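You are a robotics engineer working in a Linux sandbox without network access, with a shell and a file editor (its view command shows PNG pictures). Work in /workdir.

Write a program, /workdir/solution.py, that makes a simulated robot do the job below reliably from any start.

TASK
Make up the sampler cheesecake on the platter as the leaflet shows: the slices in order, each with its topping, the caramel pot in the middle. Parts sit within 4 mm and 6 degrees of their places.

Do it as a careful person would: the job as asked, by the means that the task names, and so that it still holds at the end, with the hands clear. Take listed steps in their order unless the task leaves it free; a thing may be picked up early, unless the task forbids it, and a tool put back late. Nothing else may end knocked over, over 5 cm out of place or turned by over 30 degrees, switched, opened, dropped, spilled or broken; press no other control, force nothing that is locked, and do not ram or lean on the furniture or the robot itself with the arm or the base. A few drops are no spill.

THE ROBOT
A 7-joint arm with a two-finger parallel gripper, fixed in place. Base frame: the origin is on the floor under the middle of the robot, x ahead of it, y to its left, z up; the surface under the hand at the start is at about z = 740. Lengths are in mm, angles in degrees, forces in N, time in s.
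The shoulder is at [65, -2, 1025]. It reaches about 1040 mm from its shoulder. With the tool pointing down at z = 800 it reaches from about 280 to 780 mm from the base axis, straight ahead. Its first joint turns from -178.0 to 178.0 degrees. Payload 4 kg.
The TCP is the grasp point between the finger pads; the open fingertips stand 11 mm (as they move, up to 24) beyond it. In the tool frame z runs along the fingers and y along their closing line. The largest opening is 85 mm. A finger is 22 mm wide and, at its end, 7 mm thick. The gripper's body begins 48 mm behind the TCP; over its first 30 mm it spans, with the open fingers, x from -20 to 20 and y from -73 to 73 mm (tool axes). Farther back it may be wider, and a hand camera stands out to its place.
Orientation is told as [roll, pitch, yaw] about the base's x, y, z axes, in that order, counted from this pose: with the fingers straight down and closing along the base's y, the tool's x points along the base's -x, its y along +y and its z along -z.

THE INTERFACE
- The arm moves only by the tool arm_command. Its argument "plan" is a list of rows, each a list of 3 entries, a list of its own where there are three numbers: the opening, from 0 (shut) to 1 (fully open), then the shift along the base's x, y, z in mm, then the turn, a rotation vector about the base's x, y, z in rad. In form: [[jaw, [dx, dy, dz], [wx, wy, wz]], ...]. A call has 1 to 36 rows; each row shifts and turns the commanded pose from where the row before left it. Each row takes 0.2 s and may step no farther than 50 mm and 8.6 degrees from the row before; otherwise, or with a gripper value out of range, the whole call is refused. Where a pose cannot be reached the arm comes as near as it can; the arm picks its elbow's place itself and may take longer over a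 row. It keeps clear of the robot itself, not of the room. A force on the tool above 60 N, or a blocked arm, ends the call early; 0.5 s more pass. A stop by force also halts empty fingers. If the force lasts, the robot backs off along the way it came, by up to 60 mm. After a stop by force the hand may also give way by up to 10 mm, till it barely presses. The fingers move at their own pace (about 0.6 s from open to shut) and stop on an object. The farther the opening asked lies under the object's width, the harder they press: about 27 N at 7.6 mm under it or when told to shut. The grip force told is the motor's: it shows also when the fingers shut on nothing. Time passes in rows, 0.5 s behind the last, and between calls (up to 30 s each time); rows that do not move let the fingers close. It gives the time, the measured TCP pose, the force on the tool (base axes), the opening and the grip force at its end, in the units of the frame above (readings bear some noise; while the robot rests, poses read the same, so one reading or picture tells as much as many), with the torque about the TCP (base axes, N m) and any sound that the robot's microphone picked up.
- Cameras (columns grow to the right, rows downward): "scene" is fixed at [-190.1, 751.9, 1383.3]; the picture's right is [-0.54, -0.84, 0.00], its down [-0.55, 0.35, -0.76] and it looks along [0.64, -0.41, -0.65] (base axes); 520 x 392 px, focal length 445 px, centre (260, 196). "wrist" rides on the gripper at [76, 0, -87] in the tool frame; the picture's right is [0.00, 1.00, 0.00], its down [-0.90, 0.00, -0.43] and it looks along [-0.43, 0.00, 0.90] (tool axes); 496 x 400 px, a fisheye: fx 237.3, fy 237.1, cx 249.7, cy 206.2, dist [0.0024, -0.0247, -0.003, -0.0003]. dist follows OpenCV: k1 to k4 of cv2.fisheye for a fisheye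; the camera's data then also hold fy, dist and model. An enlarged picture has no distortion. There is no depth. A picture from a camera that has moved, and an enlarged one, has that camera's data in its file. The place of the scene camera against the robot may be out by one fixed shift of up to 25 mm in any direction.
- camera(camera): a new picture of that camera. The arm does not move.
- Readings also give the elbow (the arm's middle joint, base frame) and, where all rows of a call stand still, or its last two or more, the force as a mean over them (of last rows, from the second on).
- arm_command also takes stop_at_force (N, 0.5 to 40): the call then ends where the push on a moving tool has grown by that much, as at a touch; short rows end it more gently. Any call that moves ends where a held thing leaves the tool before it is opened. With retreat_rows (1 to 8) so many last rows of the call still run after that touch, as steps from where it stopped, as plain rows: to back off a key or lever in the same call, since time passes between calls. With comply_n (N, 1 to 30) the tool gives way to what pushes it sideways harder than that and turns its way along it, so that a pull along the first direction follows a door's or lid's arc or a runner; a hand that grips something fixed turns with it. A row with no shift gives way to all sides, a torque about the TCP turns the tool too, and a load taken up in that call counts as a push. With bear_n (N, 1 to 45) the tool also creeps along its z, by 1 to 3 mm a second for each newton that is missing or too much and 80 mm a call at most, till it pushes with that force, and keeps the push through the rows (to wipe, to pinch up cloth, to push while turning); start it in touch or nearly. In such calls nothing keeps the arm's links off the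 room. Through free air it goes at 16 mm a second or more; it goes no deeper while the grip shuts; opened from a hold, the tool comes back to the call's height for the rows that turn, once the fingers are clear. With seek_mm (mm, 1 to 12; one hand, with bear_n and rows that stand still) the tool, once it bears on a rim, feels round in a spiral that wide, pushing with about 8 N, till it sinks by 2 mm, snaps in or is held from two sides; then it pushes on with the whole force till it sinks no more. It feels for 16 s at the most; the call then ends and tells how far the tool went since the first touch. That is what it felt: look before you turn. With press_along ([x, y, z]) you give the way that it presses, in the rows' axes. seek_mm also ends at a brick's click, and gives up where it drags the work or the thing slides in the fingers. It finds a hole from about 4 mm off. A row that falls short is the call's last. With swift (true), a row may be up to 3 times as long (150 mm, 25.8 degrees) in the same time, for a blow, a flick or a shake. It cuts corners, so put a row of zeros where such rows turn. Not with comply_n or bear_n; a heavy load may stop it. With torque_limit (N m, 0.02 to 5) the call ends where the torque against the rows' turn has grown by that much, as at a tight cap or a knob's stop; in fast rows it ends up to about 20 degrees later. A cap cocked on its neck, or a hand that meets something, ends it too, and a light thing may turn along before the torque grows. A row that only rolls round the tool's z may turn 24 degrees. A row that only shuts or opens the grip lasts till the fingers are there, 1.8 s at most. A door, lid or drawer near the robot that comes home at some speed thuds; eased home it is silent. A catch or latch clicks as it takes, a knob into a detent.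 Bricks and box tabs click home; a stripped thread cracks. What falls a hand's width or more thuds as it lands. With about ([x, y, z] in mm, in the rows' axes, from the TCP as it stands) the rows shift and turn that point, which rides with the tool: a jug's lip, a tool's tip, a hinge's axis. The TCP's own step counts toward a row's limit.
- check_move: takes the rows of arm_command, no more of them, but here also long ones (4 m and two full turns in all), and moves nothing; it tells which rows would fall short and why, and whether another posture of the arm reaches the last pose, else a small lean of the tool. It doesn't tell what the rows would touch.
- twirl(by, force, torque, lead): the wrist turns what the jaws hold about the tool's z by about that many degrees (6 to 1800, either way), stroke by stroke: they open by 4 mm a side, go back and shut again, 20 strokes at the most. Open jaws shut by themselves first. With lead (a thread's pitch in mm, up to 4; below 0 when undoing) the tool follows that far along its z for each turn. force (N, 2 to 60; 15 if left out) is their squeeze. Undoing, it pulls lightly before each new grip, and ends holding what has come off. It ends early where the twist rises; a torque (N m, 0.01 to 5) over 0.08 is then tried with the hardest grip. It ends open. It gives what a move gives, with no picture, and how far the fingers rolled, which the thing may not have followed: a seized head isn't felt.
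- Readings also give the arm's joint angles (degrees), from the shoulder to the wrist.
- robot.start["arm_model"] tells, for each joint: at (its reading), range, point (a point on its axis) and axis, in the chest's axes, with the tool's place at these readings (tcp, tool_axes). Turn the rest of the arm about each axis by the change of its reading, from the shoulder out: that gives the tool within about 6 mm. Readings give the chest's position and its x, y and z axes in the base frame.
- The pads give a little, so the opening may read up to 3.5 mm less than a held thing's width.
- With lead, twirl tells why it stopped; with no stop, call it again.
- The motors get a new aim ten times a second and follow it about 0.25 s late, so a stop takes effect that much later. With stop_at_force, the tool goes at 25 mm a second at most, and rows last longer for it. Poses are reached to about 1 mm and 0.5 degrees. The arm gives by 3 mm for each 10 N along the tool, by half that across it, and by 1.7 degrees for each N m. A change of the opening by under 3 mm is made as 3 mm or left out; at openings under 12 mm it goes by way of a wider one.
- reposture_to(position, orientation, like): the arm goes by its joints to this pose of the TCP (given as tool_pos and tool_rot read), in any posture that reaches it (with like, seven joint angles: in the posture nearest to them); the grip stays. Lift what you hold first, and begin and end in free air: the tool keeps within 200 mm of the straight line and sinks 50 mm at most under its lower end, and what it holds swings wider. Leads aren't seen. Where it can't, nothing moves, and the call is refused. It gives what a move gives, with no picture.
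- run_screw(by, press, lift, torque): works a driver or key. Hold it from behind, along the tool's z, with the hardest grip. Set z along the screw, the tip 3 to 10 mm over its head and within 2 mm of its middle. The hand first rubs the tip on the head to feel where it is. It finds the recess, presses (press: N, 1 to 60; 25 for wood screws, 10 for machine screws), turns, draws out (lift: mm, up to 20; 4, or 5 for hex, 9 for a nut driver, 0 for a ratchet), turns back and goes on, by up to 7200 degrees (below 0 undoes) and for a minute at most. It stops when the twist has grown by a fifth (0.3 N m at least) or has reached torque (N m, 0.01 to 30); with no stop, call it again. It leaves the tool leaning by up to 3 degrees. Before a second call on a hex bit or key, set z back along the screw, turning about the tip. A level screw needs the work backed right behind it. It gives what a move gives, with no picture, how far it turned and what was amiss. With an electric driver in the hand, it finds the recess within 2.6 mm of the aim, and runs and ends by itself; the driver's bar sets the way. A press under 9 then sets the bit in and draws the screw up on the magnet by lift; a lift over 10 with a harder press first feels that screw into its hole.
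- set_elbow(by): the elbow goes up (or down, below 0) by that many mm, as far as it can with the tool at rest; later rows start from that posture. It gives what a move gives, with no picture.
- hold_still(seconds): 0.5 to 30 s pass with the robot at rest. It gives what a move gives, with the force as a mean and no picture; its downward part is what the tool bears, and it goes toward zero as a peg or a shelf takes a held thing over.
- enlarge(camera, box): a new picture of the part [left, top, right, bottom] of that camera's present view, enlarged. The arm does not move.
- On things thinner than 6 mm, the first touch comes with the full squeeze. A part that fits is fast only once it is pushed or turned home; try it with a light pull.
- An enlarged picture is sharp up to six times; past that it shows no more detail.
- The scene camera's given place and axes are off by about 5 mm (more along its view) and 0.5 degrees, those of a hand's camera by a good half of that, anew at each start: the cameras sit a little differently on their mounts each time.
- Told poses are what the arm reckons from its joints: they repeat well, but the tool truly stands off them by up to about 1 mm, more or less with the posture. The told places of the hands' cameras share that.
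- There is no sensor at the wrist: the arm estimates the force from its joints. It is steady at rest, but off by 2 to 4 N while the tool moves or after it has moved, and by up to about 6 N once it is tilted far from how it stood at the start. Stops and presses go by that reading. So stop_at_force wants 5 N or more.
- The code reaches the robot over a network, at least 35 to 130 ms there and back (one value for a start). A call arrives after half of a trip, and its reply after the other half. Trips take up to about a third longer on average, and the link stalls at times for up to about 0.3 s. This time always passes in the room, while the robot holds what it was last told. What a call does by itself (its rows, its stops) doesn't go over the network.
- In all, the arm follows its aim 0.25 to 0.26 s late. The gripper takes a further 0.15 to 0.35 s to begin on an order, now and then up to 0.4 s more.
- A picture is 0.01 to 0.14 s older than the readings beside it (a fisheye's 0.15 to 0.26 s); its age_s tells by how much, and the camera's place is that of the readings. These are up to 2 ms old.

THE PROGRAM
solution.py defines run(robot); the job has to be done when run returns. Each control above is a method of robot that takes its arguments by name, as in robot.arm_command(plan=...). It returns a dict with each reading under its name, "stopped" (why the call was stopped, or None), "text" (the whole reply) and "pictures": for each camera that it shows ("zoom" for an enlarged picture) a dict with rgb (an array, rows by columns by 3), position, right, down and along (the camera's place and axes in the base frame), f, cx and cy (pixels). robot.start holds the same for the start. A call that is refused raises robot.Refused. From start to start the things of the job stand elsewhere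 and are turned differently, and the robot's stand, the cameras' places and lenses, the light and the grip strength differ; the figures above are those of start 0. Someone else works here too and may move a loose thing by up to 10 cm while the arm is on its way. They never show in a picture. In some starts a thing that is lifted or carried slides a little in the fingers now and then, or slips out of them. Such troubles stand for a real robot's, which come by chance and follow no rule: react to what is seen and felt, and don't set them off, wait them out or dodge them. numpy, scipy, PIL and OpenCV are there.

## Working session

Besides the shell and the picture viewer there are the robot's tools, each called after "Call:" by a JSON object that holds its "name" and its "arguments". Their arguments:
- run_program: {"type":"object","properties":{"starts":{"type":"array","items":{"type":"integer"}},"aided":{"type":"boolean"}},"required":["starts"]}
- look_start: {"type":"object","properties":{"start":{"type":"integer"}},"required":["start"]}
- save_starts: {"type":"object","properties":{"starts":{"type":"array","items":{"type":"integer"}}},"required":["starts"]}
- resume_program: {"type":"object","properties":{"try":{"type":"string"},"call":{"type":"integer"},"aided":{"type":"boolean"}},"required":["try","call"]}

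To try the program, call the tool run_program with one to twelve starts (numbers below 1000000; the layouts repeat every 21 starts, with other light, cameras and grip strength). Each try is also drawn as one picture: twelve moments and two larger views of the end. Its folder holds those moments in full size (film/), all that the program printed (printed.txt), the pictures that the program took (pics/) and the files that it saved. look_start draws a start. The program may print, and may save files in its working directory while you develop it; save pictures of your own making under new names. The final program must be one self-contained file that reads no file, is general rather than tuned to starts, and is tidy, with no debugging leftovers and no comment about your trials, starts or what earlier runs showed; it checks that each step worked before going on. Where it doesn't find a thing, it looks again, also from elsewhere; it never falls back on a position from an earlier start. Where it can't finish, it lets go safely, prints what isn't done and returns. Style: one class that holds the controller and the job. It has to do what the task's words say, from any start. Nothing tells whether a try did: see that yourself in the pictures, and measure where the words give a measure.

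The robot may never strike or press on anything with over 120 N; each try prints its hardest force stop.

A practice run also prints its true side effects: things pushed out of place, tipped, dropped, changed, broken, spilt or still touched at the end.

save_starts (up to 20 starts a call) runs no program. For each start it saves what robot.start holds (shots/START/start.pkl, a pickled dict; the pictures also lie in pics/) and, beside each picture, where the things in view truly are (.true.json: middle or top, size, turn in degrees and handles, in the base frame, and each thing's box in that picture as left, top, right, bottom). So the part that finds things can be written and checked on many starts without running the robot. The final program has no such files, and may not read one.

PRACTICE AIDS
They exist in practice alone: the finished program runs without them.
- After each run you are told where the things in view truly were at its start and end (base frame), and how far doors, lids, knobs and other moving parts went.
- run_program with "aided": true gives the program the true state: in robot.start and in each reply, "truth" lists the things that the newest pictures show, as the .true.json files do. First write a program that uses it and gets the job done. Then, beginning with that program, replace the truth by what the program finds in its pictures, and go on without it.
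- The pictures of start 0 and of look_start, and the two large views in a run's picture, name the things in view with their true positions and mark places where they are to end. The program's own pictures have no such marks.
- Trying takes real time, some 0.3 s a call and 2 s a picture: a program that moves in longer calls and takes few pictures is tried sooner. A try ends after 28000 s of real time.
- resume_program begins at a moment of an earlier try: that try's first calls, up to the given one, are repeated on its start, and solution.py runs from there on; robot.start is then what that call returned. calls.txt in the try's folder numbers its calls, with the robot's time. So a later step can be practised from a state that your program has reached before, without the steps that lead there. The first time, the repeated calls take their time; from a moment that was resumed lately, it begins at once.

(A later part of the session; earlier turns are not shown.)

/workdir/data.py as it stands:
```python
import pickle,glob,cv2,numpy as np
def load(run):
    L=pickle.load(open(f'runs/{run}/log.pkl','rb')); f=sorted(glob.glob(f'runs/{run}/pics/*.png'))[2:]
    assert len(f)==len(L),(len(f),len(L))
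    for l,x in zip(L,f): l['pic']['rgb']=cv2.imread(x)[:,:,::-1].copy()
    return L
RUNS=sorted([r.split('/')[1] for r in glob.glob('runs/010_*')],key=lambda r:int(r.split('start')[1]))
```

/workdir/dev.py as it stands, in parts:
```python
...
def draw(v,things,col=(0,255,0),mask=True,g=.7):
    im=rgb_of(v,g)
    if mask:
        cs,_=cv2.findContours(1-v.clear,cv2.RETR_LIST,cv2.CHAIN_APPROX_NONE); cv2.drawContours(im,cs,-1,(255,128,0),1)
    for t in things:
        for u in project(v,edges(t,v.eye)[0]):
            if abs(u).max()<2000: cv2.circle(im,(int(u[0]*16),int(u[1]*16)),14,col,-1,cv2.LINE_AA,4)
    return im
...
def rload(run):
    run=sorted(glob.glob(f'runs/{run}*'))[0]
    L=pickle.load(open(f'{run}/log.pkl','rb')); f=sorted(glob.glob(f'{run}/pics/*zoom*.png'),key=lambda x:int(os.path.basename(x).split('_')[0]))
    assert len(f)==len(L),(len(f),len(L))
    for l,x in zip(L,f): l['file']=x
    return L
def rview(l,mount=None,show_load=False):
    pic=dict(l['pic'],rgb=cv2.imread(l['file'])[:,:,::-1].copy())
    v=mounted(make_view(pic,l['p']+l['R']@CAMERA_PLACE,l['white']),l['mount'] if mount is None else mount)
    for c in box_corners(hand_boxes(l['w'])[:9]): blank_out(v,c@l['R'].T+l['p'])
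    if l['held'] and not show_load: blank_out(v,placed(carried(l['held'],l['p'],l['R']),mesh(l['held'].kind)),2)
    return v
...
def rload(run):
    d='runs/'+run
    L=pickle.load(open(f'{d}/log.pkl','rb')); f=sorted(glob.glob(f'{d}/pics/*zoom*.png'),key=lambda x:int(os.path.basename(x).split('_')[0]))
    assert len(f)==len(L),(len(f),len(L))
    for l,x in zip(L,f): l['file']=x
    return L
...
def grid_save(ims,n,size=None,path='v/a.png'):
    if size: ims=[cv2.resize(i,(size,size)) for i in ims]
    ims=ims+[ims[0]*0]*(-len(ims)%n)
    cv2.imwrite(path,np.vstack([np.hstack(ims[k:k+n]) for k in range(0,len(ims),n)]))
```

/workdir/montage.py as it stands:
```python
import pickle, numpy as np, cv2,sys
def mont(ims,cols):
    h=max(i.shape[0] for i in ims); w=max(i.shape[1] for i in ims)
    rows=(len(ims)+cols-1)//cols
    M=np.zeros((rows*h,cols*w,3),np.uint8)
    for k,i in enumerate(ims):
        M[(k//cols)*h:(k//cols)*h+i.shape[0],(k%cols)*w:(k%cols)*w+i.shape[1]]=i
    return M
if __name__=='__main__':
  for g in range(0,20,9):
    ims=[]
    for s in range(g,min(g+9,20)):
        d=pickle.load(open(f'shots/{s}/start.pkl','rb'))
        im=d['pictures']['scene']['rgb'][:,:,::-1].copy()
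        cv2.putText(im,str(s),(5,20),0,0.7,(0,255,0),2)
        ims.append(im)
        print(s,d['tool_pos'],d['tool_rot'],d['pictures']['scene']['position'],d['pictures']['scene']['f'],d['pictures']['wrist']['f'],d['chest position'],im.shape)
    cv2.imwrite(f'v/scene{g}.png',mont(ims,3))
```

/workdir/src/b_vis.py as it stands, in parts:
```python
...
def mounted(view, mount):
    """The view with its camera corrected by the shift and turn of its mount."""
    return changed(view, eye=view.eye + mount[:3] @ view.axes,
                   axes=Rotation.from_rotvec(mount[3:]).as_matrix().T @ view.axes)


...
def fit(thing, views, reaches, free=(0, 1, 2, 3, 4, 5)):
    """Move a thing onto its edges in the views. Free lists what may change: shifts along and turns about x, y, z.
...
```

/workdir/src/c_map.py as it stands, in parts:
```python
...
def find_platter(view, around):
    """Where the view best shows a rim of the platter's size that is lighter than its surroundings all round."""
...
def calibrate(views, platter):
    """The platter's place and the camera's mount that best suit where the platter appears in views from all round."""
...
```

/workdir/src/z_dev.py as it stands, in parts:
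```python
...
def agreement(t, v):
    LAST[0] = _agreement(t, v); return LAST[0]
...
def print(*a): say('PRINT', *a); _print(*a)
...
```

Call:
{"name": "run_program", "arguments": {"starts": [105,106,107,108,109,110,111,112,113,114,115,116], "aided": true}}

```text
start 105: the program ran to its end; ended at 1071 s after 596 calls; force stops 0; side effects: none; picture: runs/027_start105/film.png
truly, at the start (base frame, mm): ribbed platter middle [464.0, 384.0, 748.0], turned -41.0 degrees; strawberry cheesecake slice middle [302.0, 449.0, 771.0], turned -116.0 degrees; lemon cheesecake slice middle [112.0, 502.0, 771.0], turned -170.0 degrees; chocolate cheesecake slice middle [324.0, 719.0, 771.0], turned 163.0 degrees; blackberry cheesecake slice middle [169.0, 613.0, 761.0], turned 102.0 degrees; strawberry cheesecake slice middle [285.0, 611.0, 771.0], turned 135.0 degrees; lemon cheesecake slice middle [413.0, 607.0, 771.0], turned 135.0 degrees; chocolate cheesecake slice middle [157.0, 414.0, 767.0], turned 125.0 degrees; blackberry cheesecake slice middle [214.0, 536.0, 771.0], turned -77.0 degrees; strawberry middle [666.0, 72.0, 753.0], turned -161.0 degrees; meringue middle [735.0, 299.0, 763.0], turned -55.0 degrees; truffle middle [428.0, 238.0, 750.0], turned -153.0 degrees; blackberry middle [540.0, 156.0, 761.0], turned 118.0 degrees; strawberry middle [716.0, 125.0, 753.0], turned -39.0 degrees; meringue middle [611.0, 45.0, 753.0], turned -42.0 degrees; truffle middle [598.0, 303.0, 761.0], turned -102.0 degrees
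truly, at the end (base frame, mm): ribbed platter middle [464.0, 384.0, 748.0], turned -41.0 degrees; strawberry cheesecake slice middle [422.0, 419.0, 773.0], turned 139.0 degrees; lemon cheesecake slice middle [410.0, 379.0, 773.0], turned -175.0 degrees; chocolate cheesecake slice middle [499.0, 426.0, 773.0], turned 49.0 degrees; blackberry cheesecake slice middle [460.0, 439.0, 773.0], turned 94.0 degrees; strawberry cheesecake slice middle [506.0, 348.0, 773.0], turned -41.0 degrees; lemon cheesecake slice middle [519.0, 388.0, 773.0], turned 5.0 degrees; chocolate cheesecake slice middle [428.0, 342.0, 773.0], turned -131.0 degrees; blackberry cheesecake slice middle [468.0, 329.0, 773.0], turned -86.0 degrees; strawberry middle [510.0, 344.0, 801.0], turned -118.0 degrees; meringue middle [523.0, 389.0, 801.0], turned -23.0 degrees; truffle middle [425.0, 338.0, 799.0], turned 2.0 degrees; blackberry middle [461.0, 444.0, 799.0], turned 135.0 degrees; strawberry middle [418.0, 423.0, 801.0], turned 8.0 degrees; meringue middle [405.0, 379.0, 801.0], turned 45.0 degrees; truffle middle [503.0, 431.0, 799.0], turned -73.0 degrees
Looking again, as the blackberry is out of the fingers.
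Looking again, as no blackberry can be taken.
The cheesecake is made up.
seated 17 pictures 227 real 1070s cpu 145s

start 106: the program ran to its end; ended at 1112 s after 590 calls; force stops 0; side effects: none; picture: runs/027_start106/film.png
truly, at the start (base frame, mm): ribbed platter middle [509.0, 364.0, 748.0], turned -50.0 degrees; strawberry cheesecake slice middle [418.0, 509.0, 771.0], turned 9.0 degrees; lemon cheesecake slice middle [170.0, 461.0, 771.0], turned 16.0 degrees; chocolate cheesecake slice middle [374.0, 665.0, 771.0], turned -160.0 degrees; blackberry cheesecake slice middle [248.0, 635.0, 761.0], turned 13.0 degrees; strawberry cheesecake slice middle [352.0, 572.0, 771.0], turned -155.0 degrees; lemon cheesecake slice middle [457.0, 586.0, 771.0], turned 137.0 degrees; chocolate cheesecake slice middle [253.0, 372.0, 771.0], turned -88.0 degrees; blackberry cheesecake slice middle [269.0, 523.0, 771.0], turned 137.0 degrees; strawberry middle [774.0, 245.0, 763.0], turned -22.0 degrees; meringue middle [605.0, 199.0, 763.0], turned -118.0 degrees; truffle middle [549.0, 87.0, 761.0], turned 89.0 degrees; blackberry middle [567.0, -17.0, 750.0], turned 133.0 degrees; strawberry middle [749.0, 107.0, 753.0], turned -166.0 degrees; meringue middle [476.0, 169.0, 753.0], turned 81.0 degrees; truffle middle [699.0, 148.0, 761.0], turned -177.0 degrees
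truly, at the end (base frame, mm): ribbed platter middle [509.0, 364.0, 748.0], turned -50.0 degrees; strawberry cheesecake slice middle [545.0, 321.0, 773.0], turned -51.0 degrees; lemon cheesecake slice middle [455.0, 368.0, 773.0], turned 175.0 degrees; chocolate cheesecake slice middle [551.0, 399.0, 773.0], turned 40.0 degrees; blackberry cheesecake slice middle [515.0, 419.0, 773.0], turned 85.0 degrees; strawberry cheesecake slice middle [474.0, 406.0, 773.0], turned 130.0 degrees; lemon cheesecake slice middle [564.0, 359.0, 773.0], turned -5.0 degrees; chocolate cheesecake slice middle [467.0, 328.0, 773.0], turned -140.0 degrees; blackberry cheesecake slice middle [504.0, 309.0, 773.0], turned -95.0 degrees; strawberry middle [471.0, 410.0, 801.0], turned 3.0 degrees; meringue middle [569.0, 358.0, 801.0], turned -111.0 degrees; truffle middle [463.0, 325.0, 799.0], turned 126.0 degrees; blackberry middle [515.0, 423.0, 799.0], turned -100.0 degrees; strawberry middle [548.0, 317.0, 801.0], turned -103.0 degrees; meringue middle [451.0, 369.0, 801.0], turned 171.0 degrees; truffle middle [555.0, 402.0, 799.0], turned -152.0 degrees
Looking again, as the truffle isn't where it was.
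The cheesecake is made up.
seated 17 pictures 213 real 999s cpu 127s

start 107: the program ran to its end; ended at 1002 s after 534 calls; force stops 0; side effects: none; picture: runs/027_start107/film.png
truly, at the start (base frame, mm): ribbed platter middle [532.0, 313.0, 748.0], turned 43.0 degrees; strawberry cheesecake slice middle [325.0, 377.0, 771.0], turned 135.0 degrees; lemon cheesecake slice middle [180.0, 408.0, 771.0], turned 154.0 degrees; chocolate cheesecake slice middle [383.0, 615.0, 771.0], turned -36.0 degrees; blackberry cheesecake slice middle [387.0, 439.0, 771.0], turned 135.0 degrees; strawberry cheesecake slice middle [320.0, 505.0, 771.0], turned 135.0 degrees; lemon cheesecake slice middle [460.0, 513.0, 771.0], turned -127.0 degrees; chocolate cheesecake slice middle [255.0, 278.0, 771.0], turned 79.0 degrees; blackberry cheesecake slice middle [234.0, 473.0, 771.0], turned 129.0 degrees; strawberry middle [720.0, 253.0, 763.0], turned -39.0 degrees; meringue middle [706.0, 89.0, 763.0], turned -123.0 degrees; truffle middle [564.0, 47.0, 761.0], turned 34.0 degrees; blackberry middle [507.0, 60.0, 761.0], turned 159.0 degrees; strawberry middle [619.0, 125.0, 763.0], turned -96.0 degrees; meringue middle [668.0, -41.0, 753.0], turned 133.0 degrees; truffle middle [748.0, 150.0, 761.0], turned 43.0 degrees
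truly, at the end (base frame, mm): ribbed platter middle [532.0, 313.0, 748.0], turned 43.0 degrees; strawberry cheesecake slice middle [569.0, 272.0, 773.0], turned -47.0 degrees; lemon cheesecake slice middle [588.0, 312.0, 773.0], turned -2.0 degrees; chocolate cheesecake slice middle [571.0, 350.0, 773.0], turned 42.0 degrees; blackberry cheesecake slice middle [534.0, 368.0, 773.0], turned 88.0 degrees; strawberry cheesecake slice middle [495.0, 353.0, 773.0], turned 134.0 degrees; lemon cheesecake slice middle [477.0, 315.0, 773.0], turned 178.0 degrees; chocolate cheesecake slice middle [492.0, 275.0, 773.0], turned -137.0 degrees; blackberry cheesecake slice middle [530.0, 258.0, 773.0], turned -92.0 degrees; strawberry middle [491.0, 356.0, 801.0], turned -32.0 degrees; meringue middle [593.0, 311.0, 801.0], turned -91.0 degrees; truffle middle [575.0, 353.0, 799.0], turned 64.0 degrees; blackberry middle [531.0, 253.0, 799.0], turned -169.0 degrees; strawberry middle [573.0, 268.0, 801.0], turned -92.0 degrees; meringue middle [472.0, 315.0, 801.0], turned -144.0 degrees; truffle middle [488.0, 271.0, 799.0], turned 74.0 degrees
Looking again, as the caramel pot isn't where it was.
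The cheesecake is made up.
seated 17 pictures 203 real 928s cpu 125s

start 108: the program ran to its end; ended at 1009 s after 557 calls; force stops 0; side effects: none; picture: runs/027_start108/film.png
truly, at the start (base frame, mm): ribbed platter middle [570.0, -105.0, 748.0], turned -91.0 degrees; strawberry cheesecake slice middle [512.0, 48.0, 771.0], turned -100.0 degrees; lemon cheesecake slice middle [403.0, 196.0, 771.0], turned -127.0 degrees; chocolate cheesecake slice middle [679.0, 175.0, 771.0], turned 87.0 degrees; blackberry cheesecake slice middle [687.0, 267.0, 761.0], turned -122.0 degrees; strawberry cheesecake slice middle [592.0, 179.0, 771.0], turned 87.0 degrees; lemon cheesecake slice middle [574.0, 258.0, 765.0], turned -168.0 degrees; chocolate cheesecake slice middle [379.0, 89.0, 771.0], turned 100.0 degrees; blackberry cheesecake slice middle [509.0, 144.0, 771.0], turned -56.0 degrees; strawberry middle [471.0, -448.0, 753.0], turned -66.0 degrees; meringue middle [479.0, -313.0, 763.0], turned 152.0 degrees; truffle middle [359.0, -371.0, 751.0], turned -10.0 degrees; blackberry middle [341.0, -306.0, 750.0], turned 78.0 degrees; strawberry middle [475.0, -357.0, 763.0], turned 4.0 degrees; meringue middle [392.0, -256.0, 763.0], turned -10.0 degrees; truffle middle [624.0, -268.0, 761.0], turned -97.0 degrees
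truly, at the end (base frame, mm): ribbed platter middle [570.0, -105.0, 748.0], turned -91.0 degrees; strawberry cheesecake slice middle [571.0, -51.0, 773.0], turned 90.0 degrees; lemon cheesecake slice middle [532.0, -66.0, 773.0], turned 134.0 degrees; chocolate cheesecake slice middle [625.0, -106.0, 773.0], turned -1.0 degrees; blackberry cheesecake slice middle [609.0, -67.0, 773.0], turned 44.0 degrees; strawberry cheesecake slice middle [570.0, -160.0, 773.0], turned -91.0 degrees; lemon cheesecake slice middle [609.0, -145.0, 773.0], turned -46.0 degrees; chocolate cheesecake slice middle [515.0, -105.0, 773.0], turned 179.0 degrees; blackberry cheesecake slice middle [531.0, -144.0, 773.0], turned -136.0 degrees; strawberry middle [569.0, -165.0, 801.0], turned -2.0 degrees; meringue middle [612.0, -148.0, 801.0], turned -172.0 degrees; truffle middle [630.0, -107.0, 799.0], turned -105.0 degrees; blackberry middle [614.0, -64.0, 799.0], turned -9.0 degrees; strawberry middle [571.0, -47.0, 801.0], turned 44.0 degrees; meringue middle [529.0, -63.0, 801.0], turned 15.0 degrees; truffle middle [511.0, -105.0, 799.0], turned -96.0 degrees
The cheesecake is made up.
seated 17 pictures 202 real 1034s cpu 130s

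start 109: the program ran to its end; ended at 969 s after 521 calls; force stops 0; side effects: none; picture: runs/027_start109/film.png
truly, at the start (base frame, mm): ribbed platter middle [387.0, 303.0, 748.0], turned -37.0 degrees; strawberry cheesecake slice middle [203.0, 664.0, 761.0], turned -10.0 degrees; lemon cheesecake slice middle [99.0, 441.0, 771.0], turned -34.0 degrees; chocolate cheesecake slice middle [311.0, 638.0, 771.0], turned 135.0 degrees; blackberry cheesecake slice middle [339.0, 493.0, 771.0], turned -77.0 degrees; strawberry cheesecake slice middle [249.0, 576.0, 771.0], turned 135.0 degrees; lemon cheesecake slice middle [122.0, 595.0, 761.0], turned 7.0 degrees; chocolate cheesecake slice middle [192.0, 386.0, 771.0], turned 135.0 degrees; blackberry cheesecake slice middle [201.0, 502.0, 771.0], turned 26.0 degrees; strawberry middle [669.0, 337.0, 763.0], turned -80.0 degrees; meringue middle [664.0, 258.0, 763.0], turned -96.0 degrees; truffle middle [561.0, -23.0, 751.0], turned 34.0 degrees; blackberry middle [456.0, 121.0, 761.0], turned 163.0 degrees; strawberry middle [689.0, 90.0, 753.0], turned 135.0 degrees; meringue middle [581.0, 7.0, 753.0], turned -140.0 degrees; truffle middle [618.0, 181.0, 761.0], turned -101.0 degrees
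truly, at the end (base frame, mm): ribbed platter middle [387.0, 303.0, 748.0], turned -37.0 degrees; strawberry cheesecake slice middle [345.0, 335.0, 773.0], turned 143.0 degrees; lemon cheesecake slice middle [334.0, 295.0, 773.0], turned -172.0 degrees; chocolate cheesecake slice middle [421.0, 347.0, 773.0], turned 53.0 degrees; blackberry cheesecake slice middle [395.0, 249.0, 773.0], turned -82.0 degrees; strawberry cheesecake slice middle [432.0, 270.0, 773.0], turned -37.0 degrees; lemon cheesecake slice middle [442.0, 310.0, 773.0], turned 8.0 degrees; chocolate cheesecake slice middle [354.0, 259.0, 773.0], turned -127.0 degrees; blackberry cheesecake slice middle [380.0, 357.0, 773.0], turned 99.0 degrees; strawberry middle [341.0, 337.0, 801.0], turned -34.0 degrees; meringue middle [448.0, 310.0, 801.0], turned -81.0 degrees; truffle middle [352.0, 256.0, 799.0], turned 38.0 degrees; blackberry middle [380.0, 362.0, 799.0], turned -173.0 degrees; strawberry middle [435.0, 266.0, 801.0], turned 160.0 degrees; meringue middle [330.0, 294.0, 801.0], turned -63.0 degrees; truffle middle [424.0, 351.0, 799.0], turned -62.0 degrees
The cheesecake is made up.
seated 17 pictures 184 real 889s cpu 117s

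start 110: the program ran to its end; ended at 930 s after 526 calls; force stops 0; side effects: none; picture: runs/027_start110/film.png
truly, at the start (base frame, mm): ribbed platter middle [619.0, 404.0, 748.0], turned 34.0 degrees; strawberry cheesecake slice middle [395.0, 448.0, 771.0], turned 135.0 degrees; lemon cheesecake slice middle [251.0, 461.0, 771.0], turned -10.0 degrees; chocolate cheesecake slice middle [467.0, 611.0, 771.0], turned 18.0 degrees; blackberry cheesecake slice middle [490.0, 507.0, 771.0], turned 146.0 degrees; strawberry cheesecake slice middle [391.0, 576.0, 771.0], turned 135.0 degrees; lemon cheesecake slice middle [351.0, 671.0, 761.0], turned 30.0 degrees; chocolate cheesecake slice middle [358.0, 344.0, 771.0], turned -138.0 degrees; blackberry cheesecake slice middle [329.0, 514.0, 771.0], turned 135.0 degrees; strawberry middle [793.0, 49.0, 753.0], turned 74.0 degrees; meringue middle [767.0, 208.0, 763.0], turned 31.0 degrees; truffle middle [575.0, 165.0, 761.0], turned 147.0 degrees; blackberry middle [735.0, 14.0, 751.0], turned -175.0 degrees; strawberry middle [853.0, 226.0, 763.0], turned -11.0 degrees; meringue middle [633.0, 69.0, 763.0], turned 31.0 degrees; truffle middle [769.0, 153.0, 761.0], turned -108.0 degrees
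truly, at the end (base frame, mm): ribbed platter middle [619.0, 404.0, 748.0], turned 34.0 degrees; strawberry cheesecake slice middle [649.0, 359.0, 773.0], turned -56.0 degrees; lemon cheesecake slice middle [564.0, 415.0, 773.0], turned 169.0 degrees; chocolate cheesecake slice middle [663.0, 434.0, 773.0], turned 33.0 degrees; blackberry cheesecake slice middle [629.0, 458.0, 773.0], turned 79.0 degrees; strawberry cheesecake slice middle [588.0, 450.0, 773.0], turned 124.0 degrees; lemon cheesecake slice middle [671.0, 394.0, 773.0], turned -11.0 degrees; chocolate cheesecake slice middle [573.0, 373.0, 773.0], turned -146.0 degrees; blackberry cheesecake slice middle [608.0, 350.0, 773.0], turned -101.0 degrees; strawberry middle [651.0, 356.0, 801.0], turned 116.0 degrees; meringue middle [676.0, 394.0, 801.0], turned 56.0 degrees; truffle middle [569.0, 371.0, 799.0], turned 167.0 degrees; blackberry middle [608.0, 347.0, 799.0], turned -122.0 degrees; strawberry middle [584.0, 454.0, 801.0], turned 36.0 degrees; meringue middle [560.0, 417.0, 801.0], turned 60.0 degrees; truffle middle [667.0, 437.0, 799.0], turned -74.0 degrees
The cheesecake is made up.
seated 17 pictures 196 real 882s cpu 117s

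start 111: the program ran to its end; ended at 999 s after 573 calls; force stops 0; side effects: none; picture: runs/027_start111/film.png
truly, at the start (base frame, mm): ribbed platter middle [566.0, 420.0, 748.0], turned 50.0 degrees; strawberry cheesecake slice middle [225.0, 621.0, 761.0], turned -76.0 degrees; lemon cheesecake slice middle [181.0, 505.0, 771.0], turned -6.0 degrees; chocolate cheesecake slice middle [435.0, 646.0, 771.0], turned -129.0 degrees; blackberry cheesecake slice middle [413.0, 523.0, 771.0], turned 133.0 degrees; strawberry cheesecake slice middle [349.0, 592.0, 771.0], turned 133.0 degrees; lemon cheesecake slice middle [477.0, 582.0, 771.0], turned 133.0 degrees; chocolate cheesecake slice middle [284.0, 388.0, 771.0], turned 72.0 degrees; blackberry cheesecake slice middle [294.0, 519.0, 771.0], turned 0.0 degrees; strawberry middle [684.0, 307.0, 763.0], turned 13.0 degrees; meringue middle [707.0, 134.0, 763.0], turned -102.0 degrees; truffle middle [711.0, 48.0, 751.0], turned 109.0 degrees; blackberry middle [529.0, 219.0, 750.0], turned -112.0 degrees; strawberry middle [788.0, 268.0, 763.0], turned -124.0 degrees; meringue middle [616.0, 104.0, 763.0], turned 18.0 degrees; truffle middle [773.0, 348.0, 761.0], turned -44.0 degrees
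truly, at the end (base frame, mm): ribbed platter middle [566.0, 420.0, 748.0], turned 50.0 degrees; strawberry cheesecake slice middle [608.0, 385.0, 773.0], turned -40.0 degrees; lemon cheesecake slice middle [621.0, 424.0, 773.0], turned 5.0 degrees; chocolate cheesecake slice middle [530.0, 378.0, 773.0], turned -130.0 degrees; blackberry cheesecake slice middle [562.0, 475.0, 773.0], turned 94.0 degrees; strawberry cheesecake slice middle [524.0, 457.0, 773.0], turned 140.0 degrees; lemon cheesecake slice middle [512.0, 416.0, 773.0], turned -175.0 degrees; chocolate cheesecake slice middle [602.0, 462.0, 773.0], turned 50.0 degrees; blackberry cheesecake slice middle [570.0, 366.0, 773.0], turned -85.0 degrees; strawberry middle [611.0, 383.0, 801.0], turned 19.0 degrees; meringue middle [626.0, 425.0, 801.0], turned -76.0 degrees; truffle middle [528.0, 375.0, 799.0], turned 152.0 degrees; blackberry middle [561.0, 480.0, 799.0], turned -46.0 degrees; strawberry middle [520.0, 460.0, 801.0], turned -92.0 degrees; meringue middle [507.0, 416.0, 801.0], turned 49.0 degrees; truffle middle [604.0, 466.0, 799.0], turned -53.0 degrees
Looking again, as the chocolate slice isn't where it was.
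The cheesecake is made up.
seated 17 pictures 214 real 970s cpu 132s

start 112: the program ran to its end; ended at 405 s after 221 calls; force stops 0; side effects: none; picture: runs/027_start112/film.png
truly, at the start (base frame, mm): ribbed platter middle [476.0, 335.0, 748.0], turned -139.0 degrees; strawberry cheesecake slice middle [460.0, 552.0, 771.0], turned 166.0 degrees; lemon cheesecake slice middle [198.0, 446.0, 771.0], turned 138.0 degrees; chocolate cheesecake slice middle [440.0, 646.0, 769.0], turned 127.0 degrees; blackberry cheesecake slice middle [340.0, 444.0, 771.0], turned -9.0 degrees; strawberry cheesecake slice middle [386.0, 703.0, 767.0], turned -69.0 degrees; lemon cheesecake slice middle [259.0, 640.0, 761.0], turned -33.0 degrees; chocolate cheesecake slice middle [244.0, 353.0, 771.0], turned 4.0 degrees; blackberry cheesecake slice middle [322.0, 576.0, 771.0], turned 170.0 degrees; strawberry middle [760.0, 313.0, 763.0], turned -73.0 degrees; meringue middle [602.0, 188.0, 763.0], turned 83.0 degrees; truffle middle [457.0, 193.0, 750.0], turned 52.0 degrees; blackberry middle [630.0, 40.0, 761.0], turned 169.0 degrees; strawberry middle [766.0, 237.0, 763.0], turned 93.0 degrees; meringue middle [619.0, -16.0, 753.0], turned -132.0 degrees; truffle middle [662.0, 112.0, 761.0], turned -68.0 degrees
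truly, at the end (base frame, mm): ribbed platter middle [476.0, 335.0, 748.0], turned -139.0 degrees; strawberry cheesecake slice middle [460.0, 552.0, 771.0], turned 166.0 degrees; lemon cheesecake slice middle [198.0, 446.0, 771.0], turned 138.0 degrees; chocolate cheesecake slice middle [440.0, 646.0, 769.0], turned 127.0 degrees; blackberry cheesecake slice middle [340.0, 444.0, 771.0], turned -9.0 degrees; strawberry cheesecake slice middle [386.0, 703.0, 767.0], turned -69.0 degrees; lemon cheesecake slice middle [259.0, 640.0, 761.0], turned -33.0 degrees; chocolate cheesecake slice middle [244.0, 353.0, 771.0], turned 4.0 degrees; blackberry cheesecake slice middle [322.0, 576.0, 771.0], turned 170.0 degrees; strawberry middle [760.0, 313.0, 763.0], turned -73.0 degrees; meringue middle [602.0, 188.0, 763.0], turned 83.0 degrees; truffle middle [457.0, 193.0, 750.0], turned 52.0 degrees; blackberry middle [630.0, 40.0, 761.0], turned 169.0 degrees; strawberry middle [766.0, 237.0, 763.0], turned 93.0 degrees; meringue middle [619.0, -16.0, 753.0], turned -132.0 degrees; truffle middle [662.0, 112.0, 761.0], turned -68.0 degrees
Looking again, as the views of the platter don't agree.
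Looking again, as the views of the platter don't agree.
Looking again, as the views of the platter don't agree.
Looking again, as the views of the platter don't agree.
Looking again, as the views of the platter don't agree.
Looking again, as the views of the platter don't agree.
Looking again, as the views of the platter don't agree.
Not in place: strawberry slice, strawberry slice, lemon slice, lemon slice, chocolate slice, chocolate slice, blackberry slice, blackberry slice, caramel pot, truffle, truffle, strawberry, strawberry, blackberry, blackberry, meringue, meringue.
seated 0 pictures 77 real 251s cpu 7s

start 113: the program ran to its end; ended at 921 s after 506 calls; force stops 0; side effects: none; picture: runs/027_start113/film.png
truly, at the start (base frame, mm): ribbed platter middle [502.0, 428.0, 748.0], turned 55.0 degrees; strawberry cheesecake slice middle [288.0, 446.0, 771.0], turned 148.0 degrees; lemon cheesecake slice middle [161.0, 488.0, 771.0], turned 135.0 degrees; chocolate cheesecake slice middle [346.0, 673.0, 771.0], turned 135.0 degrees; blackberry cheesecake slice middle [215.0, 665.0, 761.0], turned -148.0 degrees; strawberry cheesecake slice middle [285.0, 611.0, 771.0], turned 135.0 degrees; lemon cheesecake slice middle [414.0, 626.0, 771.0], turned 126.0 degrees; chocolate cheesecake slice middle [218.0, 389.0, 771.0], turned 19.0 degrees; blackberry cheesecake slice middle [223.0, 550.0, 771.0], turned 135.0 degrees; strawberry middle [566.0, 221.0, 763.0], turned 30.0 degrees; meringue middle [687.0, 261.0, 763.0], turned -3.0 degrees; truffle middle [549.0, 95.0, 761.0], turned -176.0 degrees; blackberry middle [474.0, 161.0, 761.0], turned -48.0 degrees; strawberry middle [579.0, 153.0, 763.0], turned 89.0 degrees;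 meringue middle [598.0, 68.0, 763.0], turned 147.0 degrees; truffle middle [648.0, 330.0, 761.0], turned -13.0 degrees
truly, at the end (base frame, mm): ribbed platter middle [502.0, 428.0, 748.0], turned 55.0 degrees; strawberry cheesecake slice middle [456.0, 460.0, 773.0], turned 145.0 degrees; lemon cheesecake slice middle [448.0, 418.0, 773.0], turned -171.0 degrees; chocolate cheesecake slice middle [534.0, 473.0, 773.0], turned 54.0 degrees; blackberry cheesecake slice middle [493.0, 483.0, 773.0], turned 100.0 degrees; strawberry cheesecake slice middle [546.0, 396.0, 773.0], turned -35.0 degrees; lemon cheesecake slice middle [556.0, 438.0, 773.0], turned 9.0 degrees; chocolate cheesecake slice middle [470.0, 383.0, 773.0], turned -126.0 degrees; blackberry cheesecake slice middle [511.0, 373.0, 773.0], turned -81.0 degrees; strawberry middle [453.0, 463.0, 801.0], turned 43.0 degrees; meringue middle [560.0, 438.0, 801.0], turned 20.0 degrees; truffle middle [538.0, 477.0, 799.0], turned -148.0 degrees; blackberry middle [493.0, 488.0, 799.0], turned -34.0 degrees; strawberry middle [550.0, 393.0, 801.0], turned 125.0 degrees; meringue middle [443.0, 418.0, 801.0], turned -159.0 degrees; truffle middle [468.0, 379.0, 799.0], turned 0.0 degrees
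The cheesecake is made up.
seated 17 pictures 187 real 872s cpu 118s

start 114: the program ran to its end; ended at 1337 s after 754 calls; force stops 0; side effects: none; picture: runs/027_start114/film.png
truly, at the start (base frame, mm): ribbed platter middle [464.0, 401.0, 748.0], turned -45.0 degrees; strawberry cheesecake slice middle [251.0, 467.0, 771.0], turned -101.0 degrees; lemon cheesecake slice middle [125.0, 495.0, 771.0], turned 158.0 degrees; chocolate cheesecake slice middle [362.0, 691.0, 771.0], turned -94.0 degrees; blackberry cheesecake slice middle [343.0, 564.0, 771.0], turned -114.0 degrees; strawberry cheesecake slice middle [246.0, 626.0, 771.0], turned -137.0 degrees; lemon cheesecake slice middle [413.0, 607.0, 771.0], turned 135.0 degrees; chocolate cheesecake slice middle [199.0, 402.0, 771.0], turned -43.0 degrees; blackberry cheesecake slice middle [223.0, 550.0, 771.0], turned 135.0 degrees; strawberry middle [592.0, 185.0, 763.0], turned 29.0 degrees; meringue middle [687.0, 80.0, 753.0], turned 53.0 degrees; truffle middle [619.0, 17.0, 751.0], turned 98.0 degrees; blackberry middle [525.0, 67.0, 750.0], turned 112.0 degrees; strawberry middle [560.0, 222.0, 763.0], turned -77.0 degrees; meringue middle [452.0, 189.0, 763.0], turned -174.0 degrees; truffle middle [682.0, 216.0, 761.0], turned -133.0 degrees
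truly, at the end (base frame, mm): ribbed platter middle [464.0, 401.0, 748.0], turned -45.0 degrees; strawberry cheesecake slice middle [425.0, 440.0, 773.0], turned 135.0 degrees; lemon cheesecake slice middle [408.0, 402.0, 773.0], turned -180.0 degrees; chocolate cheesecake slice middle [501.0, 439.0, 773.0], turned 45.0 degrees; blackberry cheesecake slice middle [464.0, 347.0, 773.0], turned -90.0 degrees; strawberry cheesecake slice middle [503.0, 363.0, 773.0], turned -45.0 degrees; lemon cheesecake slice middle [519.0, 401.0, 773.0], turned 0.0 degrees; chocolate cheesecake slice middle [425.0, 362.0, 773.0], turned -135.0 degrees; blackberry cheesecake slice middle [464.0, 455.0, 773.0], turned 90.0 degrees; strawberry middle [421.0, 444.0, 801.0], turned 55.0 degrees; meringue middle [524.0, 401.0, 801.0], turned 78.0 degrees; truffle middle [422.0, 358.0, 799.0], turned 124.0 degrees; blackberry middle [465.0, 461.0, 799.0], turned -79.0 degrees; strawberry middle [507.0, 359.0, 801.0], turned -71.0 degrees; meringue middle [403.0, 402.0, 801.0], turned -146.0 degrees; truffle middle [506.0, 442.0, 799.0], turned -109.0 degrees
Looking again, as the truffle isn't where it was.
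Looking again, as no chocolate slice can be taken.
Looking again, as no chocolate slice is to be seen.
Looking again, as no chocolate slice can be taken.
Looking again, as no chocolate slice can be taken.
Looking again, as no chocolate slice can be taken.
Not in place: chocolate slice.
seated 16 pictures 289 real 1198s cpu 178s

start 115: the program ran to its end; ended at 1159 s after 626 calls; force stops 0; side effects: none; picture: runs/027_start115/film.png
truly, at the start (base frame, mm): ribbed platter middle [546.0, 307.0, 748.0], turned -45.0 degrees; strawberry cheesecake slice middle [372.0, 410.0, 771.0], turned 20.0 degrees; lemon cheesecake slice middle [212.0, 411.0, 771.0], turned -5.0 degrees; chocolate cheesecake slice middle [437.0, 655.0, 768.0], turned 69.0 degrees; blackberry cheesecake slice middle [447.0, 469.0, 771.0], turned -41.0 degrees; strawberry cheesecake slice middle [337.0, 558.0, 771.0], turned -141.0 degrees; lemon cheesecake slice middle [520.0, 517.0, 771.0], turned -90.0 degrees; chocolate cheesecake slice middle [314.0, 301.0, 771.0], turned -139.0 degrees; blackberry cheesecake slice middle [294.0, 479.0, 771.0], turned 135.0 degrees; strawberry middle [765.0, 139.0, 763.0], turned 93.0 degrees; meringue middle [755.0, 32.0, 750.0], turned -132.0 degrees; truffle middle [516.0, 130.0, 751.0], turned 114.0 degrees; blackberry middle [631.0, 2.0, 761.0], turned -20.0 degrees; strawberry middle [611.0, 156.0, 763.0], turned -169.0 degrees; meringue middle [696.0, -45.0, 753.0], turned 172.0 degrees; truffle middle [733.0, 95.0, 761.0], turned 115.0 degrees
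truly, at the end (base frame, mm): ribbed platter middle [546.0, 307.0, 748.0], turned -45.0 degrees; strawberry cheesecake slice middle [585.0, 268.0, 773.0], turned -45.0 degrees; lemon cheesecake slice middle [492.0, 307.0, 773.0], turned 179.0 degrees; chocolate cheesecake slice middle [585.0, 346.0, 773.0], turned 45.0 degrees; blackberry cheesecake slice middle [546.0, 253.0, 773.0], turned -90.0 degrees; strawberry cheesecake slice middle [507.0, 345.0, 773.0], turned 135.0 degrees; lemon cheesecake slice middle [601.0, 306.0, 773.0], turned 0.0 degrees; chocolate cheesecake slice middle [508.0, 268.0, 773.0], turned -135.0 degrees; blackberry cheesecake slice middle [546.0, 362.0, 773.0], turned 90.0 degrees; strawberry middle [504.0, 349.0, 801.0], turned 123.0 degrees; meringue middle [606.0, 307.0, 801.0], turned 60.0 degrees; truffle middle [505.0, 265.0, 799.0], turned -176.0 degrees; blackberry middle [547.0, 248.0, 799.0], turned 11.0 degrees; strawberry middle [588.0, 264.0, 801.0], turned -174.0 degrees; meringue middle [487.0, 307.0, 801.0], turned -160.0 degrees; truffle middle [589.0, 349.0, 799.0], turned 152.0 degrees
Looking again, as the blackberry slice isn't where it was.
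The cheesecake is made up.
seated 17 pictures 226 real 1094s cpu 150s

start 116: the program ran to its end; ended at 985 s after 548 calls; force stops 0; side effects: none; picture: runs/027_start116/film.png
truly, at the start (base frame, mm): ribbed platter middle [529.0, 412.0, 748.0], turned 136.0 degrees; strawberry cheesecake slice middle [356.0, 504.0, 771.0], turned -134.0 degrees; lemon cheesecake slice middle [185.0, 471.0, 771.0], turned -144.0 degrees; chocolate cheesecake slice middle [382.0, 638.0, 771.0], turned 135.0 degrees; blackberry cheesecake slice middle [314.0, 702.0, 761.0], turned 165.0 degrees; strawberry cheesecake slice middle [320.0, 576.0, 771.0], turned 135.0 degrees; lemon cheesecake slice middle [227.0, 628.0, 761.0], turned -104.0 degrees; chocolate cheesecake slice middle [202.0, 368.0, 766.0], turned 103.0 degrees; blackberry cheesecake slice middle [258.0, 514.0, 771.0], turned 135.0 degrees; strawberry middle [751.0, 96.0, 753.0], turned -87.0 degrees; meringue middle [683.0, 109.0, 763.0], turned -51.0 degrees; truffle middle [477.0, 71.0, 750.0], turned 132.0 degrees; blackberry middle [472.0, 171.0, 750.0], turned 97.0 degrees; strawberry middle [636.0, 246.0, 763.0], turned 100.0 degrees; meringue middle [665.0, 18.0, 753.0], turned -149.0 degrees; truffle middle [753.0, 237.0, 761.0], turned -156.0 degrees
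truly, at the end (base frame, mm): ribbed platter middle [529.0, 412.0, 748.0], turned 136.0 degrees; strawberry cheesecake slice middle [568.0, 374.0, 773.0], turned -45.0 degrees; lemon cheesecake slice middle [474.0, 412.0, 773.0], turned -179.0 degrees; chocolate cheesecake slice middle [567.0, 452.0, 773.0], turned 45.0 degrees; blackberry cheesecake slice middle [528.0, 467.0, 773.0], turned 90.0 degrees; strawberry cheesecake slice middle [489.0, 451.0, 773.0], turned 136.0 degrees; lemon cheesecake slice middle [584.0, 413.0, 773.0], turned 0.0 degrees; chocolate cheesecake slice middle [490.0, 372.0, 773.0], turned -134.0 degrees; blackberry cheesecake slice middle [529.0, 358.0, 773.0], turned -90.0 degrees; strawberry middle [571.0, 370.0, 801.0], turned -66.0 degrees; meringue middle [589.0, 414.0, 801.0], turned -19.0 degrees; truffle middle [487.0, 370.0, 799.0], turned -129.0 degrees; blackberry middle [528.0, 473.0, 799.0], turned -52.0 degrees; strawberry middle [485.0, 455.0, 801.0], turned 124.0 degrees; meringue middle [469.0, 413.0, 801.0], turned -66.0 degrees; truffle middle [571.0, 455.0, 799.0], turned -101.0 degrees
The cheesecake is made up.
seated 17 pictures 198 real 974s cpu 123s
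```

```bash
cd /workdir; python3 chk.py 027 | cut -c1-260; cat > t52.py <<'E'
from dev import *
L=rload('027_start112'); print(len(L),L[0]['white'],L[1]['white'],L[12]['white'],L[13]['white'])
P=[t for t in L[0]['truth'] if 'platter' in t['name']][0]; print(P)
ims=[]
views=[rview(l) for l in L[:11]]
pl=find_platter(views[0],views[0].eye); print(pl.pos)
for v in views:
    g=find_platter(v,pl.pos); s=fit(g,[v],(3,2,1.5,1,1),(0,1,2)); print(g.pos,s.pos,round(agreement(s,[v]),2))
p2,m=calibrate(views,pl); print(p2.pos,m[:3],np.degrees(m[3:]))
for v in views:
    v=mounted(v,m); print(round(agreement(p2,[v]),2),end=' '); ims.append(draw(v,[p2]))
grid_save(ims,4,330)
E
python3 t52.py
```

```text
027_start105 OK 15 [1.8 1.  0. ] [] aside 1 spikes [] [t765] blackberry is out of the fingers.; [t824] PRINT Looking again, as no blackberry can be taken.
027_start106 OK 15 [1.8 1.  0. ] [] aside 2 spikes [] [t641] truffle isn't where it was.
027_start107 OK 15 [1.4 1.  0. ] [] aside 0 spikes [] [t581] caramel pot isn't where it was.
027_start108 OK 15 [2. 1. 0.] [] aside 3 spikes [] 
027_start109 OK 15 [2.9 1.  0. ] [] aside 0 spikes [] 
027_start110 OK 15 [2.4 1.  0. ] [] aside 2 spikes [] 
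027_start111 OK 15 [1.8 1.  0. ] [] aside 3 spikes [] [t471] chocolate slice isn't where it was.
77 [0. 0. 0.] [5.3  5.26 5.2 ] [5.25 5.21 5.15] [5.25 5.21 5.15]
{'name': 'ribbed platter', 'centre': [476.0, 335.0, 748.0], 'size': [192.0, 192.0, 17.0], 'yaw': -139.0, 'tilt': 0, 'foot_top_z': [740.0, 757.0]}
[474.48 328.56 740.  ]
[474.47 328.59 740.  ] [474.32 328.47 743.06] 0.78
[474.8  329.14 740.  ] [475.09 329.38 743.24] 0.79
[475.99 331.47 740.  ] [476.25 330.63 743.91] 0.76
[477.28 330.73 740.  ] [476.58 331.15 739.79] 0.35
[473.55 334.74 740.  ] [473.38 334.89 738.42] 0.37
[476.19 337.34 740.  ] [476.22 337.54 738.44] 0.38
[476.65 330.53 740.  ] [476.59 330.88 739.03] 0.34
[475.1  329.21 740.  ] [475.41 330.34 744.17] 0.69
[475.45 330.21 740.  ] [475.46 329.76 743.27] 0.66
[479.56 332.73 740.  ] [479.64 332.59 738.97] 0.36
[479.47 335.94 740.  ] [479.61 336.06 739.22] 0.37
[476.56 333.41 740.  ] [-1.41 -0.52  1.05] [ 0.47 -0.11  0.18]
0.67 0.52 0.41 0.34 0.17 0.14 0.38 0.44 0.54 0.23 0.16 Traceback (most recent call last):
  File "/workdir/chk.py", line 13, in <module>
    P=P[-1]; J=SimpleNamespace(); spin=bearing(S['platter'].rot[:,0]); spin=spin+wrap(P['yaw']-spin,45)
                                               ^^^^^^^^^^^^^^^^
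AttributeError: 'NoneType' object has no attribute 'rot'
```

```bash
cd /workdir && grep -E 'chocolate|platter \[|PRINT' runs/027_start114/events.txt | grep -v 'confirm platter' | cut -c1-170 | head -50; echo; grep -B6 -A32 'out of the fingers' runs/027_start105/events.txt | grep -v SEATED | cut -c1-170 | head -50
```

```text
[87 p41 t174] inspect chocolate slice [364.6 691.6 748.8] tilt 0 z 750.0 0.72 d=[ 0.6 -0.1 -0.3] tilt 0/0 dyaw -0.4
[99 p47 t200] inspect chocolate slice [199.4 400.6 749. ] tilt 0 z 750.0 0.70 d=[ 0.5 -1.  -0.3] tilt 0/0 dyaw 0.2
[228 p93 t422] hold chocolate slice slant 36 pos [-18.5   0.   29.7] polar [753.5 109.1] lean 36
[230 p94 t430]    confirm chocolate slice [-0.5 -0.4] 0.1 a=0.61 d=[ 0.1 -0.4 -0.3] tilt 0/0 dyaw -0.3
[232 p95 t433]    confirm chocolate slice [0.2 0.1] -0.0 a=0.65 d=[ 0.2 -0.4 -0.3] tilt 0/0 dyaw -0.3
[251 p98 t465]    SEATED chocolate slice a=0.63 d=[ 0.7 -0.3 -0.4] tilt 0/0 dyaw 0.1 [-1.5 -0.5  0. ] 0.1
[251 p98 t465] hold chocolate slice slant 0 pos [ 0.   0.  34.1] polar [424.6 156.4] lean 0
[255 p99 t475]    confirm chocolate slice [-0.2 -0.1] -0.2 a=0.71 d=[ 0.3 -1.1 -0.3] tilt 0/0 dyaw 0.1
[257 p100 t479]    confirm chocolate slice [ 0.1 -0.2] 0.5 a=0.68 d=[ 0.4 -1.3 -0.3] tilt 0/0 dyaw 0.6
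[271 p103 t500]    SEATED chocolate slice a=0.73 d=[-0.1 -0.7 -0.4] tilt 0/0 dyaw -0.4 [0.3 0.5 0. ] -0.4
[320 p120 t589] PRINT Looking again, as the truffle isn't where it was.
[329 p124 t604] platter [463.9 400.9 740. ] d=[-0.1 -0.1  0.5] tilt 0/0 dyaw 0.0
[329 p124 t604]    SEATED chocolate slice a=0.63 d=[ 0.6 -0.8 -0.4] tilt 0/0 dyaw 0.5 [-1.9 -0.3  0. ] 0.5
[329 p124 t604]    SEATED chocolate slice a=0.64 d=[ 0.4 -0.3 -0.4] tilt 0/0 dyaw 0.2 [-0.   0.5  0. ] 0.2
[370 p140 t671]    confirm chocolate slice [-0.1 -0.3] 0.4 a=0.61 d=[ 0.5 -1.  -0.4] tilt 0/0 dyaw 0.9
[385 p145 t701]    confirm chocolate slice [ 0.  -0.5] -1.2 a=0.63 d=[ 0.4 -0.8 -0.4] tilt 0/0 dyaw -1.0
[520 p186 t943] platter [463.7 400.9 740. ] d=[-0.3 -0.1  0.5] tilt 0/0 dyaw 0.0
[526 p189 t953] inspect chocolate slice [501.1 438.1 752. ] tilt 5 z 752.0 0.65 d=[ 1.2 -2.4  2.8] tilt 5/0 dyaw -1.4
[526 p189 t953]    SEATED chocolate slice a=0.64 d=[ 0.1 -0.4 -0.4] tilt 0/0 dyaw -0.1 [0.1 0.5 0. ] -0.1
[546 p198 t982] hold chocolate slice None
[546 p198 t982] PRINT Looking again, as no chocolate slice can be taken.
[555 p202 t999] platter [463.8 400.8 740. ] d=[-0.2 -0.2  0.5] tilt 0/0 dyaw 0.0
[555 p202 t999]    SEATED chocolate slice a=0.64 d=[ 0.  -0.3 -0.4] tilt 0/0 dyaw 0.1 [0.1 0.3 0. ] 0.1
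[579 p214 t1038] inspect chocolate slice [497.8 431.3 758.4] None 0.43 
[585 p217 t1056] inspect chocolate slice [589.4 615.4 769.3] None 0.36 
[585 p217 t1056] PRINT Looking again, as no chocolate slice is to be seen.
[594 p221 t1075] platter [463.7 401.  740. ] d=[-0.3 -0.   0.5] tilt 0/0 dyaw 0.0
[594 p221 t1075]    SEATED chocolate slice a=0.65 d=[-0.1 -0.4 -0.4] tilt 0/0 dyaw 0.3 [0.3 0.4 0. ] 0.3
[628 p236 t1130] inspect chocolate slice [503.1 438.8 750.9] tilt 5 z 752.0 0.63 d=[ 1.1 -2.4  2.7] tilt 5/0 dyaw -1.2
[628 p236 t1130] hold chocolate slice None
[628 p236 t1130] PRINT Looking again, as no chocolate slice can be taken.
[637 p240 t1147] platter [463.7 400.8 740. ] d=[-0.3 -0.2  0.5] tilt 0/0 dyaw 0.0
[637 p240 t1147]    SEATED chocolate slice a=0.66 d=[ 0.  -0.5 -0.4] tilt 0/0 dyaw 0.0 [0.1 0.3 0. ] 0.0
[671 p252 t1196] inspect chocolate slice [497.8 431.1 759.7] tilt 5 z 752.0 0.62 d=[ 0.8 -2.   2.6] tilt 5/0 dyaw -2.1
[671 p252 t1196] hold chocolate slice None
[671 p252 t1196] PRINT Looking again, as no chocolate slice can be taken.
[680 p256 t1213] platter [463.9 400.8 740. ] d=[-0.1 -0.2  0.5] tilt 0/0 dyaw 0.0
[680 p256 t1213]    SEATED chocolate slice a=0.65 d=[-0.  -0.4 -0.4] tilt 0/0 dyaw 0.1 [0.3 0.2 0. ] 0.1
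[704 p265 t1245] hold chocolate slice None
[704 p265 t1245] PRINT Looking again, as no chocolate slice can be taken.
[705 p265 t1250] PRINT Not in place: chocolate slice.

[409 p148 t747] hold blackberry slant 0 pos [ 0.   0.  30.8] polar [679.2 176.9] lean 0
[411 p149 t755]    confirm blackberry [-0.5 -0.3] 0.0 a=0.76 d=[ 187.5 -106.1  -37.5] tilt 0/0 
[413 p150 t758]    confirm blackberry [0.1 0. ] 0.0 a=0.64 d=[ 187.6 -106.1  -37.5] tilt 0/0 
[414 p150 t760]    grip 21.0 ['19.6:20.4/1.3']
[415 p150 t762]    goal seat polar [522.  186.4] lean 0
[416 p150 t765] has_slid RAISED the blackberry is out of the fingers
[416 p150 t765] PRINT Looking again, as the blackberry is out of the fingers.
[427 p155 t782] platter [464.1 384.  740. ] d=[ 0.1 -0.   0.5] tilt 0/0 dyaw 0.5
[447 p164 t809] survey 2 right -45.0 wall 484
[453 p167 t824] inspect blackberry [463.8 451.3 785.9] tilt 0 z 787.8 0.76 d=[0.1 0.9 0.3] tilt 0/0 
[453 p167 t824] searched cake 3
[453 p167 t824] hold blackberry None
[453 p167 t824] hold blackberry None
[453 p167 t824] PRINT Looking again, as no blackberry can be taken.
[463 p171 t850] platter [464.  383.9 740. ] d=[ 0.  -0.1  0.5] tilt 0/0 dyaw 0.5
```

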